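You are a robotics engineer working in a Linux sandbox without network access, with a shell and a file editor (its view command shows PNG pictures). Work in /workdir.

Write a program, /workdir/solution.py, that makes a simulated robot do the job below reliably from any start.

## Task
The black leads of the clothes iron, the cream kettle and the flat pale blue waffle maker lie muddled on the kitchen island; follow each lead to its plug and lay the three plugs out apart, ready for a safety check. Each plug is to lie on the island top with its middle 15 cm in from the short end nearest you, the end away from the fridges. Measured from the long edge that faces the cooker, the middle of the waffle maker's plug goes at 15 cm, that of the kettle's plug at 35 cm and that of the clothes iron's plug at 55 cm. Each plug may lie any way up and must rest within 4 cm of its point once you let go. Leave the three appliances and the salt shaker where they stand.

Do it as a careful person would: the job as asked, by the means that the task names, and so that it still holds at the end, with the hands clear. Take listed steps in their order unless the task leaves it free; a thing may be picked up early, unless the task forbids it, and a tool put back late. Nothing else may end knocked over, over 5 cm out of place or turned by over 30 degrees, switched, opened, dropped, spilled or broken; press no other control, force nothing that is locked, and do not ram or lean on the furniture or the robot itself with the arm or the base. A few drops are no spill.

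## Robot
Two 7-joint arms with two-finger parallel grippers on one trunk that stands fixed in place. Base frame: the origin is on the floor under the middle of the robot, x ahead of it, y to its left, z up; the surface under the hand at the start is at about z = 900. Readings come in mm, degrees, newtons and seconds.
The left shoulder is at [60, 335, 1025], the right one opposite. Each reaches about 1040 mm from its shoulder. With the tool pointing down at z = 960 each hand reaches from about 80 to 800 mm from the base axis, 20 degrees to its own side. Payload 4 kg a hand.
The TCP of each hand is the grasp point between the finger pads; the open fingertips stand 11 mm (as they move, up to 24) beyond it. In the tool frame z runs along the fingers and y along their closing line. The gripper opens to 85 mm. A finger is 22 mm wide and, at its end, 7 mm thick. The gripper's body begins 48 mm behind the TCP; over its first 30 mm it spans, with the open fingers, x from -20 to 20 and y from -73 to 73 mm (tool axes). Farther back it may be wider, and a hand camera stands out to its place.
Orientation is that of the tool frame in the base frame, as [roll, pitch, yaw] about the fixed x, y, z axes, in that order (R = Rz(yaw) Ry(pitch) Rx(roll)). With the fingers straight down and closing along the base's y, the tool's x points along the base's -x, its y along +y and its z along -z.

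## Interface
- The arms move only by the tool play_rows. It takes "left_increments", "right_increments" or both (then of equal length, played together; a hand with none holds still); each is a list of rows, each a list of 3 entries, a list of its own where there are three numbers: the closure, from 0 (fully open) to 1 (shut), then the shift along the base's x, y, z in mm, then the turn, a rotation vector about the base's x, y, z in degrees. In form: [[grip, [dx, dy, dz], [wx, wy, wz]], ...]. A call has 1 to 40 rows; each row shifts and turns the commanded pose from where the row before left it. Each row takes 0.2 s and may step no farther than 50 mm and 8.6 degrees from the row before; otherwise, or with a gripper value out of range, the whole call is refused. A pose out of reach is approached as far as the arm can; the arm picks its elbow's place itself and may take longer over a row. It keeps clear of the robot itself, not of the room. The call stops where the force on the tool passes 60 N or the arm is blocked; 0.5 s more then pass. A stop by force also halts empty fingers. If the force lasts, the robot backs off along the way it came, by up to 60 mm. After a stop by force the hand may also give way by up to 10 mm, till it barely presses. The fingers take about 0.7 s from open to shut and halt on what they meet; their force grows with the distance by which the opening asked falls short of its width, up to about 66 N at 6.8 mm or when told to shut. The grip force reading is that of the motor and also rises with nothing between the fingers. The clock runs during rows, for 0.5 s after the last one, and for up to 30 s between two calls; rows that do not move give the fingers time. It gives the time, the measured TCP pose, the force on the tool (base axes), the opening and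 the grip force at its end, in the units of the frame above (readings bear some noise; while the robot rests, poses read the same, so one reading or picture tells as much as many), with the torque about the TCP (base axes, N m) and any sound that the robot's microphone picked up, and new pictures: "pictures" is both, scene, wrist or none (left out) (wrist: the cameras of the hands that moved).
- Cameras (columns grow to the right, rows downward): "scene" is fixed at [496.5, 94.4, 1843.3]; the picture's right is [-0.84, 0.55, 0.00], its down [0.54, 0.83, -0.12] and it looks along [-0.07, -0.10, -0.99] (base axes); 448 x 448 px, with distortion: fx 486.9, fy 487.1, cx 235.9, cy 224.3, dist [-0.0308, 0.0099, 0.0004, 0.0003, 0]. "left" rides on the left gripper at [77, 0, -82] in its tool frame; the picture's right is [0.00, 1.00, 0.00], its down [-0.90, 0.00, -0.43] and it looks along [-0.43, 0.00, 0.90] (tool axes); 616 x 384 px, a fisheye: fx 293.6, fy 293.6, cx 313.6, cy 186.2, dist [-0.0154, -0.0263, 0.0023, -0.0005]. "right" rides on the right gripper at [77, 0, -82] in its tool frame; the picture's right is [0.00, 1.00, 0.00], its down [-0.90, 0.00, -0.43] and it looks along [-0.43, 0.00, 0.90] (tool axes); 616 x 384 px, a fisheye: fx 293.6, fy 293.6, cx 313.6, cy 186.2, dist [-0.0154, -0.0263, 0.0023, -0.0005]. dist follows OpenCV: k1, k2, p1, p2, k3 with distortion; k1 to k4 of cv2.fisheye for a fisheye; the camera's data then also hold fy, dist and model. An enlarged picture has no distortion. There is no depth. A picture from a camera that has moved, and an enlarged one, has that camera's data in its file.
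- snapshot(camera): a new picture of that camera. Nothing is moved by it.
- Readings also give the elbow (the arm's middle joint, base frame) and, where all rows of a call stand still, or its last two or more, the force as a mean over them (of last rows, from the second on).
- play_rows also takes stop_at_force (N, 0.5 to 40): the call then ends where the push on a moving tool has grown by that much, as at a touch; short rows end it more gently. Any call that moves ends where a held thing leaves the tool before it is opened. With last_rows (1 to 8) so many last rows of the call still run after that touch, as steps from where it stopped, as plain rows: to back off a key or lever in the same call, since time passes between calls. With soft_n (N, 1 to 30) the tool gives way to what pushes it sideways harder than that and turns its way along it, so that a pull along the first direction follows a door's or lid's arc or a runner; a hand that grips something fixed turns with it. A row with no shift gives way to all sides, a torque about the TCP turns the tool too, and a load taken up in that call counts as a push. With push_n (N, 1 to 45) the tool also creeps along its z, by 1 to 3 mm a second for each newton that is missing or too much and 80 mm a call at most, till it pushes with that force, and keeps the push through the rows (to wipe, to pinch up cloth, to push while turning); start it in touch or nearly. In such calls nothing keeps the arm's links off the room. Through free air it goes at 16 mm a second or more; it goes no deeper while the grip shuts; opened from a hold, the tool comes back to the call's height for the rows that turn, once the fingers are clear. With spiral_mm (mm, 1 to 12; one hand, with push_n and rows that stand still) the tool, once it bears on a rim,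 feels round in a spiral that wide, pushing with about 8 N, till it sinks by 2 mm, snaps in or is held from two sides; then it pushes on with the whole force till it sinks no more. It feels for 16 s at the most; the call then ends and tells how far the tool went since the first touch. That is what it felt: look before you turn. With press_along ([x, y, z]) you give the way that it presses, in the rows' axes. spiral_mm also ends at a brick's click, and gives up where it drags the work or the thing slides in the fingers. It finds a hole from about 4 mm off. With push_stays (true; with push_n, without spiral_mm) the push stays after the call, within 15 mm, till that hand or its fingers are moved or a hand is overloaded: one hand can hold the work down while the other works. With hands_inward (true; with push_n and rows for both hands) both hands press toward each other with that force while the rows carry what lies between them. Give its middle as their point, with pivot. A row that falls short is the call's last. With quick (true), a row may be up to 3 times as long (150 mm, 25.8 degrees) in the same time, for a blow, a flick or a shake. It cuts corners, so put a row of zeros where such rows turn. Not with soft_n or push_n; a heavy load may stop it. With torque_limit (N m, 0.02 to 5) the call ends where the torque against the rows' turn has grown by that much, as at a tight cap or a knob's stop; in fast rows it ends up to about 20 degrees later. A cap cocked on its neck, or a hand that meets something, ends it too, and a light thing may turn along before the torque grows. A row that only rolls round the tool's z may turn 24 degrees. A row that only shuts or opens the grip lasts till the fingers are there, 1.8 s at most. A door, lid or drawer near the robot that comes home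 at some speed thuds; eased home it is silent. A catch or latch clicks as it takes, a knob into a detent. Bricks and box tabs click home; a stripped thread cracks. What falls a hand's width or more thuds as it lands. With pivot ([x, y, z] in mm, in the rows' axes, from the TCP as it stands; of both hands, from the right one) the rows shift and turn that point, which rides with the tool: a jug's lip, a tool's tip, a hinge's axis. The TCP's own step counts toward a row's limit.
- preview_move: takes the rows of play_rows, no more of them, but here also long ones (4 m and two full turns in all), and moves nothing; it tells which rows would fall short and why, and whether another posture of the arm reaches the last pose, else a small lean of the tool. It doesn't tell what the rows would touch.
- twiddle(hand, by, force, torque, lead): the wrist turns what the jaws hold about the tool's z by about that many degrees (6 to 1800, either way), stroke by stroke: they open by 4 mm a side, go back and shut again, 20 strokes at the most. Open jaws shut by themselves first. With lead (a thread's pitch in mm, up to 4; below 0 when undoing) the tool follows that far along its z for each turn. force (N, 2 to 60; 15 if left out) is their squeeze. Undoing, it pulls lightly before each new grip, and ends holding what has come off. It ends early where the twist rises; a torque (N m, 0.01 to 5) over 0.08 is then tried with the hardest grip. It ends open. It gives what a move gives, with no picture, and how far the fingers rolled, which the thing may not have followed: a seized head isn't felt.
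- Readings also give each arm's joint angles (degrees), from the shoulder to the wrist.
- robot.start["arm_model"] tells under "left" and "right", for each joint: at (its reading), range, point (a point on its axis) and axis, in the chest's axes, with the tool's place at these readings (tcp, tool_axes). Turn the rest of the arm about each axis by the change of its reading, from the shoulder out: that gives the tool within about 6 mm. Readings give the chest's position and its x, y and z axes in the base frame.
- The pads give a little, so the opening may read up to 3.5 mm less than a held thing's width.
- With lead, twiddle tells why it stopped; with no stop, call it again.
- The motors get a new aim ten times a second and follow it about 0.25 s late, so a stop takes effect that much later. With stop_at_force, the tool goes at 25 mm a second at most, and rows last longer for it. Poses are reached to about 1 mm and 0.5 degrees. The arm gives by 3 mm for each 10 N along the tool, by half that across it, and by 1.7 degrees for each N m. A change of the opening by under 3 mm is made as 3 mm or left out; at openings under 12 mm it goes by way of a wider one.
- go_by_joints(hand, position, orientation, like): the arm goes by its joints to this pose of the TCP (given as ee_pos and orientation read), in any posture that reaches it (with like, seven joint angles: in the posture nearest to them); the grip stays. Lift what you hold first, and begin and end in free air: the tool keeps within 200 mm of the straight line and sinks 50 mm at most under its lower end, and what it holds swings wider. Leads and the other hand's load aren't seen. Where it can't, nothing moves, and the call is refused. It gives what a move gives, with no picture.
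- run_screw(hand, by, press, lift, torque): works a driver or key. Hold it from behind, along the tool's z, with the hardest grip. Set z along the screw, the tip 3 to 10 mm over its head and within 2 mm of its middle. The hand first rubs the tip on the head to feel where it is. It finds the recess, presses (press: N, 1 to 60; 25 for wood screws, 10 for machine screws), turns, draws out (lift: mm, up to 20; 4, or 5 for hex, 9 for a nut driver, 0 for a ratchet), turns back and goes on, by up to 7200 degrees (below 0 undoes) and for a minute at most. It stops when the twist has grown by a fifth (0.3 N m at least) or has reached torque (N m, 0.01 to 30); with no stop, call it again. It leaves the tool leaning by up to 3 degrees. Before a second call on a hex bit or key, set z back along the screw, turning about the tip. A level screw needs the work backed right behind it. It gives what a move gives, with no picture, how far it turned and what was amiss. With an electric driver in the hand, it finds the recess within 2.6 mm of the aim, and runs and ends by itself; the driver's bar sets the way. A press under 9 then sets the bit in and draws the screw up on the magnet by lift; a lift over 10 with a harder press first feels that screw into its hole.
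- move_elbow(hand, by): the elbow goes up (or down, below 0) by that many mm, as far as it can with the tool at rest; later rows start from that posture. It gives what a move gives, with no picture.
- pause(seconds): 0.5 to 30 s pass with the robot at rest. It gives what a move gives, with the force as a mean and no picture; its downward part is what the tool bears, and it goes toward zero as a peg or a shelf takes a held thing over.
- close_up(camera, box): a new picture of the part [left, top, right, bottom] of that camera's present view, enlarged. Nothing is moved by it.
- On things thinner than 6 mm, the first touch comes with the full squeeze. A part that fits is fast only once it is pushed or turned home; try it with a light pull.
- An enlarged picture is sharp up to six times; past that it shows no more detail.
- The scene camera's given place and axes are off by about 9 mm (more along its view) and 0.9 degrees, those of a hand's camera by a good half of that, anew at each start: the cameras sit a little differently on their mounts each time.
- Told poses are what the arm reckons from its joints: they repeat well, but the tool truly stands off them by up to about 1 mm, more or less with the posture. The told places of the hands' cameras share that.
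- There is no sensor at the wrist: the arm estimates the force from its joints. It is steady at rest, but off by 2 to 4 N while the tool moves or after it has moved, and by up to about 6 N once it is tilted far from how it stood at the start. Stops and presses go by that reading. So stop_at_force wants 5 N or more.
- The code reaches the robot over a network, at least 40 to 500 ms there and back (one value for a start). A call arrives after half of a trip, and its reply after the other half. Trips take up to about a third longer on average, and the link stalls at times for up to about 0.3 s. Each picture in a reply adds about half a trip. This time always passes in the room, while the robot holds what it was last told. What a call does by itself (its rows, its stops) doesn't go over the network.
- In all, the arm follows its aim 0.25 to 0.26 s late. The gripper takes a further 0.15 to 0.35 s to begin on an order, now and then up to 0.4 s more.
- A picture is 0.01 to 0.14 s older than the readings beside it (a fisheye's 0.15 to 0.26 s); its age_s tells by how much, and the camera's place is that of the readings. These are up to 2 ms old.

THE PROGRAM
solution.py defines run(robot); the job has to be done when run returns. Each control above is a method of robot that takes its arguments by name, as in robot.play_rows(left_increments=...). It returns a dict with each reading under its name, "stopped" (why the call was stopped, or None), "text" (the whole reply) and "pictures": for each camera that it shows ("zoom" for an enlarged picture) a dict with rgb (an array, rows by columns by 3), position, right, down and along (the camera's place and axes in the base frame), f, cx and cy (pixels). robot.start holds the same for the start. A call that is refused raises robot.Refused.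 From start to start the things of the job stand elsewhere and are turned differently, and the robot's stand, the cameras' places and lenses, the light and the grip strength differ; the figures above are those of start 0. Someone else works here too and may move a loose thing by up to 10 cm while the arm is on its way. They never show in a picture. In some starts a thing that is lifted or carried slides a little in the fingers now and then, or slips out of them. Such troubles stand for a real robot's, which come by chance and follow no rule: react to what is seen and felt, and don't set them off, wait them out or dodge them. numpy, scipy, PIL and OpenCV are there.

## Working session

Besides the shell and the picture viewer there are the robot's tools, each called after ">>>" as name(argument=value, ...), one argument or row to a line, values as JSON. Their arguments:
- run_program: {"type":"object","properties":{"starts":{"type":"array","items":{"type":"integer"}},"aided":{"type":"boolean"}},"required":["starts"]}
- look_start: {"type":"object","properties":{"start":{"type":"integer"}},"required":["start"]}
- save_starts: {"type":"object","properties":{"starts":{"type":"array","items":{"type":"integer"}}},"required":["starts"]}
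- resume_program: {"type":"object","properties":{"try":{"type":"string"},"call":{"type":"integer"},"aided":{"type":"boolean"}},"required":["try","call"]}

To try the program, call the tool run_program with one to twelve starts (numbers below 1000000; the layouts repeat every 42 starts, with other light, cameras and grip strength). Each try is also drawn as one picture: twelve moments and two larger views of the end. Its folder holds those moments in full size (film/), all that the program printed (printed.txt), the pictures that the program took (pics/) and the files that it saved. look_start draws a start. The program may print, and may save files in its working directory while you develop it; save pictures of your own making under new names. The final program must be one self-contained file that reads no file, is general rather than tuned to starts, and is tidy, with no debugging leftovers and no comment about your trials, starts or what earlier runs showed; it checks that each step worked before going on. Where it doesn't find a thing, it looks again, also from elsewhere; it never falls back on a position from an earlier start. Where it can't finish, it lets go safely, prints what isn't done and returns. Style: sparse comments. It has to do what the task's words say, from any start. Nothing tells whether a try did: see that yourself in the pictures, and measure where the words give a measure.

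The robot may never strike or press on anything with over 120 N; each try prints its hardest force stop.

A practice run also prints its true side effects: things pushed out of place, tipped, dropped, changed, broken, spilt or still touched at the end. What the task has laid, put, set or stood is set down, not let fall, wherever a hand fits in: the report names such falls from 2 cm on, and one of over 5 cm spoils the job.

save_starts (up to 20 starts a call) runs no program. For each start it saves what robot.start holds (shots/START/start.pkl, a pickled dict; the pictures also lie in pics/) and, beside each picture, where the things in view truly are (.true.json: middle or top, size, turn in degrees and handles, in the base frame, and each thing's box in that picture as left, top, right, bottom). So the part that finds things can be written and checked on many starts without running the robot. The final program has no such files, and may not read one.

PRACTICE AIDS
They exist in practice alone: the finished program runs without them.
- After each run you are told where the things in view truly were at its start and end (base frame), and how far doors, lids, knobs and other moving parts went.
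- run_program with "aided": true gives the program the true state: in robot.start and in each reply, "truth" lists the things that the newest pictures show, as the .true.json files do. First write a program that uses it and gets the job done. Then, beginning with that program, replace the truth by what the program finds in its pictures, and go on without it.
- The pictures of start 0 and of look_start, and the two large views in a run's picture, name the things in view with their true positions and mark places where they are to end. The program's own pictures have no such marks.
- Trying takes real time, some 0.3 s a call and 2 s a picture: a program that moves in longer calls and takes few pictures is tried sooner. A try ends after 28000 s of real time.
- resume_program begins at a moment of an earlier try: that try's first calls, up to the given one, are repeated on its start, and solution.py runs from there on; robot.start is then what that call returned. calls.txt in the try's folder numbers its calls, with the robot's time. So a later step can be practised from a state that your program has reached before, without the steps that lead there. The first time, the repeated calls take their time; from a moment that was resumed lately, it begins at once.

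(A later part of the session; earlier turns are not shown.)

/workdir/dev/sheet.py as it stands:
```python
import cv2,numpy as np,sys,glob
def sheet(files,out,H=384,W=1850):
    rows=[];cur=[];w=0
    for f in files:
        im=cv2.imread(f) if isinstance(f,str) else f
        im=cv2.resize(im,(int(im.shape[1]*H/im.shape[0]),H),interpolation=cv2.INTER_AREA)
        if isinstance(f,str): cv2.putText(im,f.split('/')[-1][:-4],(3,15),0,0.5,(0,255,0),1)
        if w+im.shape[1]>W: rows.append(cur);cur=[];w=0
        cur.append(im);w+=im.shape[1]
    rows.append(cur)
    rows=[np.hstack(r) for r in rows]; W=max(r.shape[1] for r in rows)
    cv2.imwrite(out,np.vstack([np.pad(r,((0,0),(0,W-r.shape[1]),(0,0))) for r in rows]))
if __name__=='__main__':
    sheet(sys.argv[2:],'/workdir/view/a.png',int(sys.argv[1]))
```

```bash
cd /workdir/dev; cat plan.py job.py
```

```text
from arms import *

NAMES = ("waffle maker", "kettle", "clothes iron")
GOALS = np.array([(150.0, 150), (150, 350), (150, 550)])
LIFT = 35.0
HOVER = 70.0
Grip = collections.namedtuple("Grip", "cost hand pose width widest opening")


def crossings(first, second):
    """Where two curves cross, seen from above: the sense of each crossing and whether the first lies on top."""
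    def cross(a, b):
        return a[..., 0] * b[..., 1] - a[..., 1] * b[..., 0]

    a, b, offset = np.diff(first, axis=0)[:, None], np.diff(second, axis=0)[None], second[None, :-1] - first[:-1, None]
    area = cross(a, b) + 1e-9
    s, t = cross(offset, b) / area, cross(offset, a) / area
    i, j = np.nonzero((s >= 0) & (s < 1) & (t >= 0) & (t < 1))
    return np.sign(area[i, j]), s[i, j] * a[i, 0, 2] - t[i, j] * b[0, j, 2] > offset[i, j, 2]


def clasps(first, second):
    sense, above = crossings(first, second)
    return min(abs(sense[above].sum()), abs(sense[~above].sum()))


def winding(plug, heading):
    """How far the lead turns from `heading` on its way to the plug, loops included (its writhe, in degrees)."""
    curve = plug.curve()
    start = curve[0] - 30 * turn([0, 0, heading])[:, 0]
    curve = np.vstack([start - (0, 0, 1e5), start, curve, curve[-1] + (0, 0, 1e5)])
    rays = unit(curve[:, None] - curve[None])
    a, b, c, d = rays[:-1, :-1], rays[:-1, 1:], rays[1:, 1:], rays[1:, :-1]

    def solid_angle(p, q, r):
        return 2 * np.arctan2((p * np.cross(q, r)).sum(-1), 1 + (p * q + q * r + r * p).sum(-1))

    writhe = np.degrees(np.triu(solid_angle(a, b, c) + solid_angle(a, c, d), 2).sum())
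    return writhe + wrap(bearing(plug.axes[:, 1]) - heading - writhe)


class Scene:
    """What a survey found, in the island's axes."""

    def __init__(self, island, solid, plugs, leads, strays, margin=0.0):
        self.island, self.plugs, self.leads, self.strays, self.margin = island, plugs, leads, strays, margin
        self.solid = spatial.cKDTree(solid)
        self.loose = spatial.cKDTree(np.vstack([leads, (0, 0, -1000)]))

    def certainty(self):
        """One for each plug found, and up to one more as the naming is plainly better than any other."""
        return sum(plug is not None for plug in self.plugs) + min(self.margin / 15, 1)

    def crowding(self, poses):
        """Above 0 where the hand comes near an appliance, the top or a standing loop; about 1 at a touch."""
        balls = self.island.from_base(hand_balls(poses))
        hard = self.solid.query(balls, distance_upper_bound=90)[0] - HAND[:, 3]
        hard[..., 6:] = np.minimum(hard[..., 6:], balls[..., 6:, 2] - HAND[6:, 3] - 20)
        soft = (self.loose.query(balls[..., 4:, :], distance_upper_bound=70)[0] - HAND[4:, 3]).min(-1)
        return (1 - hard.min(-1) / 22).clip(min=0) ** 2 + 0.15 * (1 - soft / 8).clip(0, 2)

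    def middle(self, kind):
        """The middle of body and pins; the pins' side is known where the plug stands on them."""
        plug = self.plugs[kind]
        standing = plug.axes[2, 2] > 0.5 and plug.centre[2] > 22
        return plug.points(np.array([0, 0, -9.5 * standing]))[:2]

    def error(self, kind):
        return norm(self.middle(kind) - GOALS[kind]) if self.plugs[kind] else np.inf

    def grips(self, kind):
        """Ways to take a plug, by its body or by its sleeve, the best first."""
        plug, island = self.plugs[kind], self.island
        x, y, z = plug.axes.T
        bodies = [other.points(BALLS[:, :3] * 1.1) for other in self.plugs if other and other is not plug]
        holds = [(abs(shift) * 0.5, (0, shift, 0), x, 36, 56) for shift in (0, -8, 8, 15)]
        holds += [(14, (0, -13, 0), z, 23, 60), (22, (0, -33, 1), unit(np.cross(y, (0, 0, 1))), 11, 34)]
        pitch, roll, depth = grid(range(-40, 41, 10), range(-24, 25, 8), (13, 7, 2)).reshape(-1, 3).T
        found = []
        for cost, local, across, width, opening in holds:
            along = turn(across * pitch[:, None]) @ unit((0, 0, -1) + across * across[2])
            axes = np.stack([np.cross(across, along), across + 0 * along, along], -1) @ turn(roll[:, None] * (1, 0, 0))
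            spot = plug.points(np.array(local))
            tip, lean = spot + axes[..., 2] * depth[:, None], np.degrees(np.arccos(-axes[:, 2, 2]))
            floor = tip[:, 2] - 11 * abs(axes[:, 2, 0]) - (opening / 2 + 7) * abs(axes[:, 2, 1])
            leads = self.leads[norm(self.leads - plug.points(SLEEVE)) > (22 if width == 11 else 0)]
            risk = 0
            for others, weight in ((np.vstack([leads, *bodies]), 1), (self.strays, 0.25)):
                a, b, c = np.moveaxis((others[norm(others - spot) < 100] - tip[:, None]) @ axes, -1, 0)
                pinch = np.minimum.reduce([18 - abs(a), abs(b) - width / 2 + 6, opening / 2 + 14 - abs(b), 7 - c])
                throat = np.minimum(16 - abs(a), -depth[:, None] - c) * (abs(b) < width / 2)
                risk = np.maximum(risk, weight * (pinch.clip(0, 9) ** 2 + 2.5 * throat.clip(0, 6)).max(1, initial=0))
            total = cost + risk + 0.7 * (13 - depth) + 0.15 * lean + (0.1 * abs(roll) if width == 11 else 0.05 * roll ** 2)
            keep = (lean < 48) & (floor > 2)
            tcp = island.to_base(tip - axes[..., 2] * finger_tip(width))[keep]
            widest = width + 2.5 + (width == 36) * (abs(roll) / 3.5) + (width == 23) * 20
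            for hand, flip in itertools.product(SIDE, (0, 180)) if keep.any() else ():
                poses = pose_of(hand, tcp, island.axes.T @ axes[keep] @ turn([0, 0, flip]))
                found += [Grip(price, hand, pose, width, most, opening) for price, pose, most
                          in zip(total[keep] + self.awkwardness(hand, poses), poses, widest[keep])]
        return sorted(found, key=lambda grip: grip.cost)

    def awkwardness(self, hand, poses):
        return 80 * np.maximum(strain(hand, poses), strain(hand, drawn_back(poses, HOVER))) + 100 * self.crowding(poses)

    def ways(self, kind, start, target, obstacles):
        """Paths over the top that keep off the appliances and the other plugs, and within the lead's reach."""
        side = turn([0, 0, 90])[:2, :2] @ unit(target - start)
        beside = [other + d * side for other in obstacles if norm(other - (start + target) / 2) < norm(target - start) / 2 + 70
                  for d in (-85, 85)]
        found = []
        for way in [[start, target]] + [[start, via, target] for via in beside + [(start + target) / 2 - (70, 0)]]:
            points = between(way, 10)
            gaps = [norm(points - other) - 62 for other in obstacles]
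            gaps.append(self.solid.query(np.column_stack([points, np.full(len(points), 60)]))[0] - 45)
            if kind != IRON:
                gaps.append(0.92 * (LENGTHS[kind] + 33) - norm(points - self.plugs[kind].lead[-1, :2]))
            gaps.append(np.minimum.reduce([points[:, 0], points[:, 1], WIDTH - points[:, 1]]) - 45)
            squeeze = sum((min(gap[0], 0) - gap.min()).clip(min=0) for gap in gaps)
            if squeeze < 40:
                found.append((0.02 * squeeze ** 2 + 0.015 * norm(np.diff(way, axis=0)).sum(), np.array(way)))
        return found

    def resting_places(self, kind):
        if kind == IRON:
            return []
        outlet = self.plugs[kind].lead[-1, :2]
        return [outlet + 0.7 * (LENGTHS[kind] + 33) * turn([0, 0, angle])[:2, 0] for angle in range(115, 246, 26)]

    def next_move(self, pending, effort):
        """The first of the series of carries that brings the plugs home with the fewest leads hooked together."""
        kinds = [kind for kind in range(3) if self.plugs[kind]]
        states, done = [(0.0, {kind: self.plugs[kind].curve() for kind in kinds}, frozenset(pending), None)], []
        for height in 200 + 20 * np.arange(5):
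            grown = {}
            for cost, curves, away, first in states:
                for kind in kinds:
                    start, rest = curves[kind][-1, :2], [curves[other] for other in kinds if other != kind]
                    pinned = sum((~crossings(curves[kind], curve)[1]).sum() * (1 if curve[-1, 2] < 200 else 0.2) for curve in rest)
                    price = cost + 12 + 35 * min(pinned, 2) + effort[kind] * (1 if first is None else 0.3)
                    for spot, target in enumerate([GOALS[kind]] + self.resting_places(kind)):
                        if norm(target - start) < (60 if spot else 0 if kind in away else np.inf):
                            continue
                        for toll, way in self.ways(kind, start, target, [curve[-1, :2] for curve in rest]):
                            after = {**curves, kind: np.vstack([curves[kind], np.column_stack([way, np.full(len(way), height)])])}
                            left = away | {kind} if spot else away - {kind}
                            state = price + toll, after, left, first or (kind, way, not spot)
                            score = state[0] + self.muddle(after)
                            key = left, tuple(int(curve[-1, 1]) for curve in after.values()), round(score - state[0])
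                            if not left:
                                done.append((score, state[3]))
                            if key not in grown or score + 17 * len(left) < grown[key][0]:
                                grown[key] = score + 17 * len(left), state
            bound = min((score for score, _ in done), default=np.inf)
            states = [state for _, state in sorted(grown.values(), key=lambda entry: entry[0])
                      if state[0] + 14 * max(len(state[2]), 1) < bound][:25]
        return min(done, key=lambda entry: entry[0]) if done else None

    @staticmethod
    def muddle(curves):
        ends = {kind: np.vstack([curve, (*curve[-1, :2], 500), (-500, GOALS[kind, 1], 500)]) for kind, curve in curves.items()}
        return sum(20 * clasps(curves[a], curves[b]) if b == IRON else 60 * clasps(ends[a], ends[b])
                   for a, b in itertools.combinations(curves, 2))

    def free_spot(self, kind, aim):
        """A spot close to the aim where no lead would lie under the plug."""
        staying = self.leads[spatial.cKDTree(self.plugs[kind].lead[:90]).query(self.leads)[0] > 4]
        if not len(staying):
            return aim
        offsets = np.vstack([(0, 0), 6 * circle(12)[:, :2], 12 * circle(12)[:, :2]])
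        gap = spatial.cKDTree(staying[:, :2]).query(aim + offsets)[0]
        return aim + offsets[(0.6 * norm(offsets) + (22 - gap).clip(min=0)).argmin()]

    def spins(self, kind, target):
        """Turns of the plug on its way, with their cost: a lead lies easy in one open bow, and springs back from a curl."""
        spins = np.arange(-300.0, 301, 15)
        plug = self.plugs[kind]
        if kind == IRON or not plug.traced:
            return spins, 0.15 * abs(spins)
        wound = winding(plug, bearing(target - plug.lead[-1, :2]))
        bow = abs(wound + spins)
        log('   wound %.0f' % wound)  #dbg
        return spins, 0.025 * abs(spins) + 0.25 * (bow - 115).clip(min=0) + 0.08 * (75 - bow).clip(min=0)

    def handling(self, kind, way, grips):
        """The best grip for this carry, and the hand's poses from there to the release: (cost, grip, poses)."""
        plug, island = self.plugs[kind], self.island
        spins, spin_cost = self.spins(kind, way[-1])
        share = np.r_[0, np.cumsum(norm(np.diff(way, axis=0)))]
        share = (share / max(share[-1], 1e-6))[:, None]
        best = None
        for hand in SIDE:
            own = [grip for grip in grips if grip.hand == hand][:60]
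            pick, spin, keep, outward = grid(range(len(own)), range(len(spins)), (2, 1, 0), (0, 15)).reshape(-1, 4).astype(int).T
            first = np.array([grip.pose for grip in own])[pick]
            last = first.copy()
            last[:, 3] += spins[spin]
            last[:, 4:] = keep[:, None] / 2 * (turn(spins[spin, None] * (0, 0, 1))[:, :2, :2] @ first[:, 4:, None])[..., 0]
            last[:, 4:] += outward[:, None] * unit(np.cross(island.to_base([*way[-1], 0]) - shoulder(hand), (0, 0, 1)))[:2]
            change = island.axes @ tool_axes(last) @ tool_axes(first).transpose(0, 2, 1) @ island.axes.T
            held = change @ (island.from_base(first[:, :3]) - (*self.middle(kind), plug.centre[2]))[..., None]
            last[:, :3] = island.to_base((*way[-1], plug.centre[2]) + held[..., 0])
            roll, pitch = np.degrees(np.arcsin((change @ plug.axes)[:, 2, :2].clip(-1, 1))).T
            total = (np.array([grip.cost for grip in own])[pick] + spin_cost[spin] + 0.01 * abs(first[:, 3] - PARK[hand][3])
                     + 0.5 * abs(roll - np.degrees(np.arcsin(plug.axes[2, 0]))) + 0.3 * (abs(pitch - 10) - 20).clip(min=0)
                     + 0.05 * norm(last[:, 4:]) + 80 * np.maximum(strain(hand, last), strain(hand, drawn_back(last, HOVER))))
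            for i in np.argsort(total)[:60]:
                poses = first[i] + share * (last[i] - first[i]) + (0, 0, LIFT, 0, 0, 0)
                poses[:, :2] += (way - way[0] - share * (way[-1] - way[0])) @ island.axes[:2, :2]
                poses = np.vstack([first[i], poses, last[i]])
                swept = between([drawn_back(first[i], HOVER), *poses, drawn_back(last[i], HOVER)], 8)
                score = total[i] + 80 * strain(hand, swept).max() + 100 * self.crowding(swept).max()
                if best is None or score < best[0]:
                    best = score, own[pick[i]], poses
        return best
from plan import *

# Poses from which the hand cameras look at the leads: u, v, z, then yaw and lean.
LOOKS = {"right": np.array([(279, 53, 272, -66, 28, 4), (287, 95, 194, -38, 20, 11),
                            (54, 254, 198, -27, -14, -22), (-11, 137, 263, -54, -16, -28)], float),
         "left": np.array([(15, 576, 262, 226, -22, -27), (199, 450, 183, 216, -28, -18),
                           (99, 391, 162, 297, -21, -8), (69, 534, 239, 288, -26, -19)], float)}
UP = np.array([0, 0, 1.0, 0, 0, 0])
MOVES = 7


class GiveUp(Exception):
    pass


class Job:
    def __init__(self, robot):
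        self.robot, self.arms, self.dice = robot, Arms(robot), np.random.default_rng(0)
        self.mounts = {camera: np.zeros(6) for camera in ("scene", *SIDE)}
        self.calibrated, self.scene, self.wide, self.kettle, self.island = False, None, None, None, None
        self.last_hand, self.failures = "right", 0
        self.expected, self.rebound, self.shunned = {}, {}, []

    def view(self, camera):
        return View(self.arms.reading["pictures"][camera], camera, self.mounts)

    def zoom(self, us, vs):
        x, y, _ = self.wide.pixel(self.island.to_base(grid(us, vs, [0])))
        box = np.clip([x.min(), y.min(), x.max(), y.max()], 0, np.tile(self.wide.rgb.shape[1::-1], 2) - 1)
        return View(self.robot.close_up(camera="scene", box=box.astype(int).tolist())["pictures"]["zoom"], "scene", self.mounts)

    def overview(self):
        return self.zoom((-30, 420), (-30, 730))

    def get_bearings(self):
        """Find the island and the kettle roughly, so that the hands can go in for a closer look."""
        arms = self.arms
        views = [View(self.robot.start["pictures"][hand], hand, self.mounts) for hand in SIDE]
        for attempt in range(3):
            arms.play({hand: arms.rows(hand, [PARK[hand] + attempt * np.array([-40, 0, 40, 0, 0, 0])]) + arms.still(hand, 3)
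                       for hand in SIDE}, pictures="both")
            self.wide = self.view("scene")
            seen = [self.wide] + views * (attempt > 0)
            edges, self.island = find_island(seen, Island((250, -100), -45), 150, 15)
            self.kettle, rim = find_kettle(seen, self.island.to_base([420, 350, 0])[:2], 240)
            log('bearings %.2f %.0f' % (edges, rim), DBG.frame(self.island), DBG.kettle(self.kettle))  #dbg
            if edges > 0.2 and rim > 6:
                break
            views += [self.view(hand) for hand in SIDE]
        solid = self.island.from_base(kettle_points([self.wide], self.kettle))
        self.scene = Scene(self.island, solid, [None] * 3, np.zeros((0, 3)), np.zeros((0, 3)))

    def route(self, hand, target):
        """Waypoints to the target that keep the hand off the appliances and the leads."""
        start = self.arms.pose(hand)
        hub = self.island.to_base([90, 330 + 110 * SIDE[hand], 170])
        first, last = np.r_[hub, start[3:]], np.r_[hub, target[3:]]
        rise, above = start + UP * max(TOP + 150 - start[2], 0), target + UP * max(TOP + 150 - target[2], 0)

        def cost(way):
            swept = between([start, *way], 12)
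            return 100 * self.scene.crowding(swept).max() + 40 * strain(hand, swept).max() + 0.5 * len(way)

        return min(([rise, *via, above, target] for via in ([], [first], [last], [first, last])), key=cost)

    def travel(self, targets, pictures=None):
        arms = self.arms
        for together in (True, False):
            rows = {hand: arms.rows(hand, self.route(hand, pose)) + arms.still(hand, 3 if pictures else 0) for hand, pose in targets.items()}
            if not arms.play(rows, pictures):
                break
        for hand, pose in targets.items():  #dbg
            if not arms.arrived(hand, pose):  #dbg
                log('   OFF', hand, pose.round(), (arms.pose(hand) - pose).round(), np.round(arms.reading[hand + '_joint angles']))  #dbg
        return all(arms.arrived(hand, pose) for hand, pose in targets.items())

    def look_pose(self, hand, look, spread):
        """The usual pose, or one near it; further from it where that is crowded or earlier looks fell short."""
        offsets = self.dice.normal(size=(40, 6)) * (14, 14, 8, 7, 2, 2) * np.linspace(spread, spread + 2.5, 40)[:, None]
        offsets[:, 2] = abs(offsets[:, 2])
        poses = np.r_[self.island.to_base(look[:3]), look[3:]] + offsets
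        return poses[(100 * self.scene.crowding(poses) + 40 * strain(hand, poses) + np.linspace(0, 4, 40)).argmin()]

    def photograph(self, spread):
        views, leaving = [], {}
        for hand in sorted(SIDE, key=lambda hand: hand != self.last_hand):
            self.arms.closure[hand] = 0.0
            for look in LOOKS[hand][::-1 if hand == self.last_hand else 1]:
                self.travel({hand: self.look_pose(hand, look, spread), **leaving}, "wrist")
                if hand in self.arms.reading.get("pictures", ()):
                    views.append(self.view(hand))
                leaving = {}
            leaving = {hand: PARK[hand]}
        self.travel(leaving)
        for hand in SIDE:
            self.arms.unwind(hand)
        return views + [self.overview(), self.zoom((110, 380), (130, 520))]

    def among_leads(self, points):
        u, v, _ = np.moveaxis(self.island.from_base(points), -1, 0)
        return (u > 25) & (u < 380) & (v > 30) & (v < WIDTH - 30) & (norm(points[..., :2] - self.kettle) > 115)

    def interpret(self, views):
        """The scene that the views show, or None where they don't agree."""
        if not self.calibrated:
            for error in self.mounts.values():
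                error[:] = 0
        fit = calibrate(views, views[-2], self.among_leads, self.kettle, not self.calibrated)
        log('  fit', fit and round(fit, 2))  #dbg
        if fit is None or fit < 1.0:
            self.calibrated = False
            return None
        if not self.calibrated:
            self.wide.place()
            edges, found = find_island(views[:-1] + [self.wide], self.island, 70, 3)
            shift, self.island = norm(found.origin - self.island.origin), Island(found.to_base([3, 3, 0])[:2], found.heading)
            log('  island %.2f' % edges, DBG.frame(self.island))  #dbg
            self.calibrated = edges > 0.15 and shift < 45
            if not self.calibrated:
                return None
        island = self.island
        kettle, rim = find_kettle(views, self.kettle, 110)
        blue = find_blue(views[:-1], island, kettle)
        if rim < 25 or blue is None:
            return None
        self.kettle = kettle
        solid = island.from_base(np.vstack([*blue, kettle_points(views[:-1], kettle)]))
        tracer = Tracer(Hull(views[::-1], island, kettle), island.from_base(np.r_[kettle, TOP])[:2], island.from_base(blue[0]), solid)

        def cost(result):
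            return result[0] + sum(min(norm(plug.centre[:2] - self.expected[kind]) / 8, 15) if plug else 15
                                   for kind, plug in enumerate(result[1]) if kind in self.expected)

        if not tracer.plugs:
            return None
        results = sorted(tracer.solve(), key=cost)
        _, plugs, through = results[0]
        leads = np.vstack([plug.lead for plug in plugs if plug] + [through])
        strays = tracer.marks[spatial.cKDTree(leads).query(tracer.marks)[0] > 7]
        scene = Scene(island, solid, plugs, leads, strays, cost(results[1]) - cost(results[0]))
        DBG.survey(self, views, scene, tracer)  #dbg
        return scene

    def survey(self):
        """Look until all three plugs are found and it is plain whose they are."""
        best = None
        for attempt in range(4):
            scene = self.interpret(self.photograph(min(self.failures + attempt, 2)))
            if scene and (best is None or scene.certainty() > best.certainty() - 0.1):
                best = self.scene = scene
            if best and best.certainty() >= (3.99, 3, 2, 1)[attempt]:
                self.expected.update({kind: plug.centre[:2] for kind, plug in enumerate(best.plugs) if plug})
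                return
        raise GiveUp("the plugs can't be made out")

    def in_place(self, view, plug):
        """Whether a fresh view still shows the plug where the survey found it."""
        depth = view.within(self.island.to_base(plug.points(BALLS[:, :3])), self.kettle)
        log('   in place', np.sort(depth)[:4].round(1))  #dbg
        return np.sort(depth)[1] > -2

    def grips(self, kind):
        """The ways to take a plug; those like a grip that failed come later."""
        grips = self.scene.grips(kind)
        for failed in self.shunned:
            gaps = norm(np.array([grip.pose for grip in grips])[:, :3] - failed.pose[:3]) / 25
            grips = [grip._replace(cost=grip.cost + (gap < 1) * (10 + 25 * (grip.width == failed.width) * max(1 - gap, 0.3)))
                     for grip, gap in zip(grips, gaps)]
        return sorted(grips, key=lambda grip: grip.cost)

    def choose(self, pending):
        """The next carry: which plug, which way, whether that takes it home, and how the hand does it."""
        scene = self.scene
        grips = [self.grips(kind) if plug else [] for kind, plug in enumerate(scene.plugs)]
        effort = [own[0].cost if own else 1e4 for own in grips]
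        move = scene.next_move(pending, effort)
        if move is None:
            kind = min(pending, key=effort.__getitem__)
            move = 0, (kind, np.array([scene.plugs[kind].centre[:2], GOALS[kind]]), True)
        kind, way, home = move[1]
        if not grips[kind]:
            return None
        way = way.copy()
        if home:
            way[-1] = scene.free_spot(kind, way[-1])
        plan = scene.handling(kind, way, grips[kind])
        if home and kind in self.rebound and abs(plan[2][-1, 3] - plan[2][0, 3]) < 50:
            way[-1] = GOALS[kind] - self.rebound[kind] * min(0.8, 45 / (norm(self.rebound[kind]) + 1e-9))
            plan = scene.handling(kind, way, grips[kind])
        log('MOVE', 'WKI'[kind], 'home' if home else 'ASIDE', 'score %.0f' % move[0], 'effort', np.round(effort), 'way', way.round().ravel())  #dbg
        log('   cost %.0f' % plan[0], plan[1].hand, plan[2][0].round(), plan[2][-1].round(), 'width', plan[1].width, plan[1].widest)  #dbg
        return kind, way, home, *plan[1:]

    def take(self, plug, grip):
        arms, hand = self.arms, grip.hand
        if not self.travel({hand: drawn_back(grip.pose, HOVER)}, "wrist") or not self.in_place(self.view(hand), plug):
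            return False
        arms.jaws(hand, grip.opening)
        arms.move(hand, [drawn_back(grip.pose, 45)], step=15)
        arms.move(hand, [grip.pose], step=5, stop_at_force=10)
        DBG.show('   down')  #dbg
        if norm(arms.pose(hand)[:3] - grip.pose[:3]) > 6:
            return False
        held = arms.jaws(hand, max(grip.width - 16, 0))
        DBG.show('   grip %.1f' % held)  #dbg
        return grip.width - 3.5 < held < grip.widest

    def carry(self, hand, poses):
        """Lift, cross over and set down by touch. Where the lead tugs, the plug is set down short of that place."""
        arms = self.arms
        trail = [arms.pose(hand)]
        stopped = arms.move(hand, poses[1:-1], step=5, swing=4, stop_at_force=9)
        DBG.show('   over')  #dbg
        if stopped and "left the tool" in stopped:
            return False
        pose = arms.pose(hand)
        if stopped:
            back = trail[0][:2] - pose[:2]
            pose[:2] += back * min(1, 30 / (norm(back) + 1e-9))
            arms.move(hand, [pose], step=10)
        axes, width = tool_axes(pose), arms.reading[hand + "_opening"]
        pose[2] = TOP + 3 - axes[2, 2] * finger_tip(width) + 11 * abs(axes[2, 0]) + (width / 2 + 7) * abs(axes[2, 1])
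        arms.move(hand, [pose], step=5, stop_at_force=7)
        DBG.show('   set  z%.0f' % arms.pose(hand)[2])  #dbg
        return not stopped

    def release(self, hand, opening):
        arms = self.arms
        if arms.pose(hand)[2] < TOP + 100:
            for width, distance in ((max(opening, 56), 24), (85, HOVER - 24)):
                arms.jaws(hand, width)
                arms.move(hand, [drawn_back(arms.pose(hand), distance)], step=12)
        DBG.show('   free')  #dbg

    def shift_one(self, pending):
        choice = self.choose(pending) if pending else None
        if choice is None:
            self.failures += 1
            return self.survey()
        kind, way, home, grip, poses = choice
        hand = self.last_hand = grip.hand
        DBG.act = dict(kind=kind, hand=hand, poses=poses, width=grip.width, stages=[])  #dbg
        taken = self.take(self.scene.plugs[kind], grip)
        carried = taken and self.carry(hand, poses)
        self.release(hand, grip.opening)
        self.failures = 0 if carried else self.failures + 1
        self.rebound.pop(kind, None)
        if carried:
            self.expected[kind] = way[-1]
        else:
            log('   FAILED', 'carry' if taken else 'take')  #dbg
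            self.shunned.append(grip)
        self.survey()
        if carried and home and self.scene.plugs[kind]:
            self.rebound[kind] = self.scene.middle(kind) - way[-1]

    def astray(self, tolerance):
        return [kind for kind in range(3) if self.scene.error(kind) > tolerance]

    def work(self):
        self.get_bearings()
        self.survey()
        for count in range(MOVES):
            pending = self.astray(np.interp(count, (4, 12), (22, 30)))
            if not pending:
                self.robot.pause(seconds=2)
                view = self.overview()
                if all(self.in_place(view, plug) for plug in self.scene.plugs):
                    return
            self.shift_one([kind for kind in pending if self.scene.plugs[kind]])
        if self.astray(35):
            raise GiveUp("too many tries")


def run(robot):
    robot = DBG.wrap(robot)  #dbg
    job = Job(robot)
    DBG.job = job  #dbg
    try:
        job.work()
        print("The three plugs lie at their points.")
    except (GiveUp, robot.Refused) as reason:
        print("Not done (%s): the plug of the %s." % (reason, " and of the ".join(NAMES[kind] for kind in job.astray(35))))
    finally:  #dbg
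        DBG.finish()  #dbg
```

```bash
cd /workdir/dev; cat dbg.py build.py re1.py lg.sh sv.py common.py
```

```text
import pickle as _pickle, time as _time


class _Dbg:
    N = ['waffle iron plug', 'kettle base plug', 'iron plug']
    U = np.array([1, -1, 0]) / 2 ** .5
    V = np.array([1, 1, 0]) / 2 ** .5

    def __init__(s):
        s.T, s.T0, s.O, s.n, s.clock, s.t0, s.notes = {}, {}, None, 0, 0, _time.time(), []
        np.set_printoptions(linewidth=220, suppress=True)

    def log(s, *a):
        t = ' '.join(map(str, a))
        for k in ('FAILED', 'OFF', 'ASIDE', 'MOVE', 'left the tool', 'WRONG', 'MISSING', 'unwind'):
            if k in t: s.notes.append(k)
        with open('log.txt', 'a') as f: f.write(t + '\n')

    def upd(s, r):
        s.clock = r.get('clock', s.clock)
        for t in r.get('truth') or ():
            s.T[t['name']] = t; s.T0.setdefault(t['name'], t)
        if s.O is None and 'island top' in s.T: s.O = np.array(s.T['island top']['top']) - 630 * s.U - 351 * s.V
        if s.O is None and 'kettle base' in s.T: s.O = np.array([*s.T['kettle base']['centre'][:2], 900]) - 419 * s.U - 336 * s.V

    def wrap(s, robot):
        s.robot = robot; s.upd(robot.start)

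        class P:
            def __getattr__(self, k):
                f = getattr(robot, k)
                if k in ('start', 'Refused'): return f
                def g(**kw):
                    r = f(**kw); s.upd(r); return r
                return g
        return P()

    def uv(s, p):
        d = np.array(p) - s.O; return np.array([d @ s.U, d @ s.V, d[2]])

    def frame(s, isl):
        if s.O is None: return isl.origin.round(), round(isl.heading, 1)
        return [(s.uv(isl.to_base([150, v, 0]))[:2] - (150, v)).round().tolist() for v in (150, 550)]

    def kettle(s, k):
        return (k - s.T['kettle base']['centre'][:2]).round() if 'kettle base' in s.T else k.round()

    def errs(s):
        return np.array([norm(s.uv(s.T[n]['centre'])[:2] - g) for n, g in zip(s.N, GOALS)]).round()

    def shifts(s):
        return {n: round(float(norm(np.array(t['centre']) - s.T0[n]['centre']))) for n, t in s.T.items()
                if 'centre' in t and 'plug' not in n and 'cord' not in n and norm(np.array(t['centre']) - s.T0[n]['centre']) > 2}

    act = None

    def show(s, tag):
        if s.act: s.act['stages'].append((tag.split()[0], s.job.arms.pose(s.act['hand']), {n: s.T.get(n) for n in s.N}, s.job.arms.reading[s.act['hand'] + '_opening']))
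        if s.O is None: return s.log(tag, 't%.0f' % s.clock)
        s.log('%-14s' % tag, ' '.join('%s(%4d,%4d,%3d) y%4d t%3d' % (n[0], *s.uv(s.T[n]['centre']), wrap(s.T[n]['yaw'] + 135), s.T[n]['tilt']) for n in s.N), s.errs(), 't%.0f' % s.clock, s.shifts() or '')

    def survey(s, job, views, scene, tracer):
        msg = ''
        for k, (p, n) in enumerate(zip(scene.plugs, s.N)):
            if not p: msg += '| MISSING '; continue
            msg += '| %s m%d L%d ' % (scene.middle(k).round(), p.misfit, 5 * len(p.lead))
            if n in s.T:
                ax = scene.island.axes.T @ p.axes; e = norm(scene.island.to_base([*scene.middle(k), 0])[:2] - s.T[n]['centre'][:2])
                msg += 'e%d y%d t%d/%d %s' % (e, wrap(bearing(ax[:, 0]) - s.T[n]['yaw']), np.degrees(np.arccos(ax[2, 2])), s.T[n]['tilt'], 'WRONG ' * int(e > 25))
        s.log('SURVEY %d margin %.0f' % (s.n, scene.margin), msg, 'strays', len(scene.strays))
        s.show('  truth')
        _pickle.dump(dict(pics=[dict(v.picture, cam=v.camera) for v in views], mounts=job.mounts, nudges=[v.nudge for v in views], O=s.O, K=job.kettle,
                          island=(job.island.origin[:2], job.island.heading), T=dict(s.T), solid=scene.solid.data, w=np.c_[tracer.waffle.data, np.full(tracer.waffle.n, 15)],
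                          plugs=[p and vars(p) for p in scene.plugs], leads=scene.leads, strays=scene.strays, act=s.act), open('s%d.pkl' % s.n, 'wb'))
        s.n += 1; s.act = None

    def finish(s):
        s.show('FINAL')
        print(s.errs() if s.O is not None else '', 'surveys', s.n, {k: s.notes.count(k) for k in set(s.notes)}, s.shifts(), 't%.0f real %.0f' % (s.clock, _time.time() - s.t0))


DBG = _Dbg()
log = DBG.log
import sys,re
final=len(sys.argv)>1 and sys.argv[1]=='final'
parts=[]
for n in ('vision','room','leads','arms','plan','job'):
    s=open(f'/workdir/dev/{n}.py').read()
    s=re.sub(r'^from (vision|room|leads|arms|plan) import \*\n+','',s)
    if final: s=''.join(l for l in s.splitlines(True) if not l.rstrip().endswith('#dbg'))
    parts.append(s.strip('\n'))
if not final: parts.append(open('/workdir/dev/dbg.py').read().strip('\n'))
head='"""Follow three muddled leads to their plugs and lay the plugs out on the kitchen island."""\n'
src=head+'\n\n\n'.join(parts)+'\n'
compile(src,'solution.py','exec')
open(sys.argv[2] if len(sys.argv)>2 else '/workdir/solution.py','w').write(src); print(len(src.splitlines()),'lines')
"""re-interpret recorded surveys"""
from job import *
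from sv import load,draw,sheet,COL
import sys,time,resource,glob,job as J,vision,os
N=['waffle iron plug','kettle base plug','iron plug']
class D:
    def frame(s,i): return ''
    def survey(s,job,views,scene,tracer): s.tracer=tracer; s.views=views
J.DBG=D(); fits=[]; J.log=lambda *a:fits.append(a[-1])
def redo(run,i):
    d,isl,plugs=load(run,i); j=Job.__new__(Job); j.mounts=d['mounts']; j.island=isl; j.kettle=d['K']; j.calibrated=True; j.expected={}
    vs=[View(p,p['cam'],j.mounts) for p in d['pics']]
    return d,isl,j.interpret(vs)
def line(d,scene):
    msg=''
    for k,(p,n) in enumerate(zip(scene.plugs,N)):
        if not p: msg+='| MISSING '; continue
        T=d['T'][n]; ax=scene.island.axes.T@p.axes; e=norm(scene.island.to_base([*scene.middle(k),0])[:2]-T['centre'][:2]); y=wrap(bearing(ax[:,0])-T['yaw']); t=np.degrees(np.arccos(ax[2,2]))
        bad=e>9 or (T['tilt']<75 and (abs(y)>12 or abs(t-T['tilt'])>15)) or (k<2 and abs(5*len(p.lead)-LENGTHS[k])>30)
        msg+='| m%d L%d e%d y%d t%d/%d %s'%(p.misfit,5*len(p.lead),e,y,t,T['tilt'],'BAD '*int(bad))
    return 'margin %.0f %s'%(scene.margin,msg)
if __name__=='__main__':
    out=[]
    for a in sys.argv[1:]:
        if 'start' in a and ':' not in a: run=a; continue
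        if ':' in a: run,a=a.split(':')
        t=time.time(); d,isl,scene=redo(run,int(a)); name=run.split('start')[1]+'/'+a
        print(name,'%.0fs %dMB'%(time.time()-t,resource.getrusage(0).ru_maxrss/1024),fits[-1],scene and line(d,scene),flush=True)
        if scene: d['strays']=scene.strays; out.append(draw(d,isl,scene.plugs,name))
    sheet(out,os.environ.get('OUT','/workdir/view/a.png'),336,1800)
#!/bin/bash
for r in "$@"; do echo "== $r"; grep -v "  fit\|unwind\|in place\|  truth\|bearings\|island\|   down\|wound" /workdir/runs/$r/log.txt | grep -v "stopped in row.*F \[" | sed 's/  */ /g; s/( /(/g' | cut -c1-175; done
"""sv.py run 0 1 2 ... : traced leads per survey, with over/under, beside the scene zoom"""
import sys,pickle,glob
from plan import *
from sheet import sheet
COL=[(255,160,0),(0,220,255),(255,0,255),(0,255,0)]
def load(run,i):
    d=pickle.load(open(glob.glob(f'/workdir/runs/{run}/s{i}.pkl')[0],'rb')); isl=Island(*d['island'])
    plugs=[]
    for p in d['plugs']:
        q=None
        if p: q=Plug.__new__(Plug); vars(q).update(p)
        plugs.append(q)
    return d,isl,plugs
def views(d,which=slice(None)):
    vs=[]
    for p,g in list(zip(d['pics'],d['nudges']))[which]:
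        v=View(p,p['cam'],d['mounts']); v.nudge=g; v.place(); vs.append(v)
    return vs
def draw(d,isl,plugs,name,S=0.8,box=(0,420,60,620)):
    v=views(d,slice(-2,-1))[0]; G=grid(np.arange(box[0],box[1],1/S),np.arange(box[2],box[3],1/S),[10])[:,:,0]
    im=np.nan_to_num(colours(v,isl.to_base(G)))[...,::-1].clip(0,255).astype('u1').copy(); im=(im*.6+70).astype('u1')
    px=lambda P:np.int32((((P[...,1::-1]-(box[2],box[0]))*S)*8).round())
    for p in d['strays']: cv2.circle(im,px(p),6,(0,0,255),-1,shift=3)
    segs=[]
    for p,c in zip(plugs,COL):
        if not p: continue
        segs+=[((a[2]+b[2])/2,a,b,c) for a,b in zip(p.lead,p.lead[1:])]
        cv2.polylines(im,[px(p.points(np.array([[0,-33,0],[0,-20,0],[18,-20,0],[18,20,0],[-18,20,0],[-18,-20,0],[0,-20,0.]])))],False,c,1,cv2.LINE_AA,3)
    for z,a,b,c in sorted(segs,key=lambda s:s[0]):
        n=unit(np.array([a[1]-b[1],b[0]-a[0],0]))*3.8
        cv2.fillConvexPoly(im,px(np.array([a+n,b+n,b-n,a-n])),(0,0,0),cv2.LINE_AA,3)
        k=np.clip(.55+z/90,0,1); w=np.clip((z-40)/40,0,.7); e=(b-a)*.15
        cv2.line(im,px(a-e),px(b+e),tuple(float(x*k*(1-w)+255*w) for x in c),2,cv2.LINE_AA,3)
    for g in GOALS: cv2.drawMarker(im,px(g)//8,(0,255,0),0,8)
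    cv2.putText(im,name,(5,18),0,.6,(0,0,0),2); return im
if __name__=='__main__':
    out=[]
    for a in sys.argv[1:]:
        if 'start' in a: run=a; continue
        out.append(draw(*load(run,int(a)),run.split('start')[1]+'/'+a))
    sheet(out,'/workdir/view/a.png',336,1800)
import pickle,cv2,numpy as np,sys,json
def load(s): return pickle.load(open(f'/workdir/shots/{s}/start.pkl','rb'))
def truth(s):
    T={}
    for c in ('scene','left','right'):
        for t in json.load(open(f'/workdir/shots/{s}/pics/000_{c}.true.json'))['things']:
            T.setdefault(t['name'],t)
    return T
def frame(T):
    t=T['island top']; a=np.radians(t['yaw']); u=np.array([np.cos(a),np.sin(a)])
    if u[0]<0: u=-u
    v=np.array([-u[1],u[0]])
    o=np.array(t['top'][:2])-u*t['size'][0]/2-v*t['size'][1]/2
    return o,u,v
```

```bash
cd /workdir/dev; export OMP_NUM_THREADS=1 OPENBLAS_NUM_THREADS=1; (OUT=/workdir/view/a.png python re1.py 011_start15 3 011_start6 1 2 3 011_start17 0 4 010_start8 0 1 011_start5 0 > /tmp/r1.txt 2>&1 &) ; OUT=/workdir/view/b.png python re1.py 009_start0 0 14 009_start23 0 4 009_start22 0 009_start29 9 13 010_start11 0 011_start18 0; sleep 8; cat /tmp/r1.txt
```

```text
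0/0 16s 307MB 2.8 margin 30 | m5 L430 e1 y1 t0/1 | m1 L320 e0 y-1 t6/7 | m3 L440 e1 y-2 t3/1 
0/14 17s 413MB 2.83 margin 20 | m34 L430 e1 y-11 t57/44 | m5 L320 e0 y0 t29/29 | m3 L340 e0 y-1 t3/5 
23/0 17s 416MB 2.96 margin 164 | m5 L415 e1 y-2 t10/8 | m1 L325 e1 y0 t5/6 | m1 L750 e1 y0 t2/1 
23/4 14s 436MB 2.92 margin 116 | m24 L340 e2 y4 t40/34 BAD | m19 L325 e2 y0 t48/46 | m2 L730 e1 y0 t7/6 
22/0 12s 436MB 3.01 margin 187 | m4 L425 e2 y0 t22/21 | m5 L320 e1 y0 t3/1 | m5 L325 e0 y1 t27/25 
29/9 11s 436MB 3.0 margin 53 | m10 L430 e1 y4 t33/34 | m21 L315 e1 y0 t19/16 | m33 L195 e9 y28 t87/90 BAD 
29/13 20s 436MB 3.05 margin 62 | m9 L430 e0 y1 t32/33 | m37 L315 e8 y15 t74/70 BAD | m34 L200 e9 y-46 t87/90 BAD 
11/0 13s 436MB 2.98 margin 117 | m1 L425 e0 y0 t1/0 | m1 L320 e1 y0 t1/1 | m1 L630 e1 y0 t5/6 
18/0 15s 436MB 3.05 margin 19 | m7 L420 e1 y1 t6/3 | m2 L330 e0 y0 t5/2 | m0 L705 e1 y0 t2/1 
15/3 12s 301MB 3.12 margin 67 | m13 L435 e1 y3 t48/44 | m0 L325 e0 y1 t0/1 | m13 L130 e2 y-2 t17/8 
6/1 11s 406MB 2.87 margin 68 | m9 L425 e1 y-4 t34/29 | m11 L320 e1 y-1 t35/34 | m3 L160 e1 y0 t9/7 
6/2 11s 413MB 2.91 margin 62 | m13 L425 e1 y0 t16/15 | m13 L320 e1 y-1 t33/34 | m4 L160 e1 y1 t10/7 
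6/3 11s 419MB 2.91 margin 67 | m18 L420 e0 y1 t14/15 | m14 L320 e1 y-1 t32/34 | m4 L160 e1 y1 t10/7 
17/0 9s 424MB 2.85 margin 171 | m93 L440 e2 y-1 t11/0 | m3 L320 e0 y2 t7/7 | m4 L200 e0 y0 t3/5 
17/4 13s 424MB 2.82 margin 146 | m1 L430 e2 y0 t2/2 | m5 L325 e1 y0 t28/28 | m7 L140 e0 y0 t8/9 
8/0 13s 429MB 2.79 margin 35 | m3 L425 e1 y0 t3/3 | m13 L330 e1 y3 t7/0 | m4 L210 e1 y1 t2/3 
8/1 14s 429MB 2.79 margin 1 | m7 L370 e120 y62 t2/3 BAD | m2 L300 e121 y-61 t2/0 BAD | m3 L210 e1 y0 t3/3 
5/0 13s 429MB 2.91 margin 108 | m2 L430 e0 y-2 t4/4 | m2 L320 e1 y0 t1/2 | m3 L245 e1 y0 t5/6 
```

```bash
cd /workdir/dev; ./lg.sh 011_start18 | cut -c1-150 | grep -v "grip\|over\|   cost" | head -60; python sv.py 011_start18 0 1 2 3 4 5 6 7 011_start17 0 1 2 3 4 5 6 7
```

```text
== 011_start18
SURVEY 0 margin 24 | [183. 289.] m2 L425 e0 y1 t4/3 | [164. 412.] m2 L330 e0 y1 t3/2 | [256. 523.] m1 L705 e1 y0 t3/1 strays 248
MOVE W home score 131 effort [0. 0. 5.] way [183. 289. 150. 150.]
 cost 2 right [564. -22. 940. -57. -1. 2.] [ 442. -98. 940. -102. 1. 2.] width 36 38.5
 set z940 w(150, 150, 22) y 123 t 3 k(164, 411, 21) y 170 t 2 i(255, 522, 21) y 156 t 1 [ 1. 63. 109.] t86 
 free w(162, 143, 20) y-178 t 57 k(164, 411, 21) y 171 t 4 i(255, 522, 21) y 156 t 1 [ 14. 64. 109.] t91 
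SURVEY 1 margin 108 | [158. 151.] m18 L425 e7 y-3 t64/57 | [164. 412.] m1 L320 e0 y0 t5/4 | [256. 523.] m1 L710 e1 y0 t2/1 strays 309
MOVE K home score 168 effort [22. 0. 5.] way [165. 412. 150. 350.]
 cost 3 left [638. 78. 939. 306. -1. 1.] [583. 43. 939. 231. 1. 1.] width 36 38.5
 set z940 w(163, 144, 20) y 179 t 59 k(149, 350, 22) y 96 t 4 i(248, 525, 20) y 143 t 21 [ 14. 0. 102.] t156 
 free w(176, 172, 20) y-179 t 58 k(139, 363, 21) y 130 t 12 i(246, 527, 20) y 148 t 23 [35. 16. 99.] t162 
SURVEY 2 margin 47 | [173. 179.] m22 L420 e6 y0 t62/58 | [140. 364.] m6 L325 e1 y0 t12/12 | [246. 528.] m3 L725 e0 y2 t24/23 strays 258
MOVE W home score 124 effort [22. 0. 6.] way [173. 179. 150. 150.]
 cost 25 right [ 509. -105. 942. -24. 0. 0.] [ 430. -127. 942. -114. 0. 0.] width 11 13.5
 free w(176, 172, 21) y 179 t 53 k(139, 363, 21) y 130 t 12 i(246, 527, 20) y 148 t 23 [35. 17. 99.] t225 
 FAILED take
SURVEY 3 margin 52 | [173. 178.] m19 L425 e6 y-2 t60/53 | [139. 364.] m5 L325 e1 y0 t12/12 | [246. 529.] m4 L720 e0 y2 t24/23 strays 163
MOVE W home score 127 effort [25. 0. 5.] way [173. 178. 150. 150.]
 cost 34 left [ 483. -102. 944. 166. 18. -23.] [429. -98. 943. 46. -26. -12.] width 23 45.5
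 set z943 w(142, 149, 20) y 71 t 64 k(137, 365, 21) y 131 t 13 i(246, 528, 20) y 149 t 22 [ 7. 20. 98.] t294 
 free w(132, 164, 21) y-178 t 43 k(135, 369, 21) y 138 t 13 i(246, 528, 20) y 150 t 22 [23. 24. 98.] t300 
SURVEY 4 margin 96 | [132. 164.] m14 L425 e1 y2 t46/43 | [135. 369.] m4 L320 e1 y-1 t14/13 | [246. 529.] m3 L710 e1 y0 t24/22 strays 243
MOVE W home score 164 effort [8. 1. 6.] way [138. 168. 164. 139.]
 cost 14 right [445. -67. 939. -41. -16. 14.] [ 453. -114. 939. -86. -2. 21.] width 36 40.785714285714285
 set z940 w(164, 140, 21) y 140 t 39 k(135, 369, 21) y 138 t 13 i(246, 528, 20) y 150 t 22 [18. 24. 98.] t371 
 free w(170, 145, 21) y-162 t 42 k(135, 369, 21) y 137 t 13 i(246, 528, 20) y 150 t 22 [21. 24. 98.] t377 
SURVEY 5 margin 102 | [172. 146.] m15 L425 e2 y0 t42/42 | [135. 370.] m3 L325 e1 y-1 t14/13 | [246. 529.] m3 L705 e1 y0 t23/22 strays 247
MOVE K home score 188 effort [8. 0. 5.] way [134. 372. 158. 339.]
 cost 3 left [588. 71. 938. 270. -0. 3.] [583. 32. 938. 240. 1. 2.] width 36 38.5
 set z938 w(171, 141, 21) y-162 t 36 k(158, 340, 21) y 105 t 13 i(243, 527, 20) y 146 t 23 [23. 13. 97.] t438 
 free w(170, 145, 21) y-161 t 42 k(135, 370, 21) y 133 t 13 i(243, 527, 20) y 146 t 23 [21. 25. 97.] t444 
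SURVEY 6 margin 85 | [172. 146.] m13 L425 e2 y0 t42/42 | [136. 370.] m4 L325 e1 y-1 t14/13 | [244. 529.] m3 L695 e1 y0 t24/23 strays 237
MOVE K home score 188 effort [8. 0. 6.] way [134. 372. 168. 325.]
 cost 3 left [588. 71. 938. 266. 0. 1.] [580. 16. 938. 236. 1. 1.] width 36 38.5
 set z938 w(173, 137, 19) y-161 t 30 k(168, 325, 21) y 102 t 12 i(239, 529, 20) y 140 t 23 [26. 31. 92.] t516 
 free w(171, 143, 21) y-161 t 37 k(146, 352, 20) y 131 t 20 i(239, 529, 20) y 140 t 23 [23. 4. 92.] t521 
SURVEY 7 margin 71 | [173. 144.] m17 L425 e1 y-2 t38/37 | [146. 352.] m9 L325 e1 y-3 t25/20 | [239. 530.] m4 L690 e0 y1 t24/23 strays 266
FINAL w(171, 143, 21) y-161 t 37 k(146, 352, 20) y 131 t 20 i(239, 529, 20) y 140 t 23 [23. 4. 92.] t551 
```

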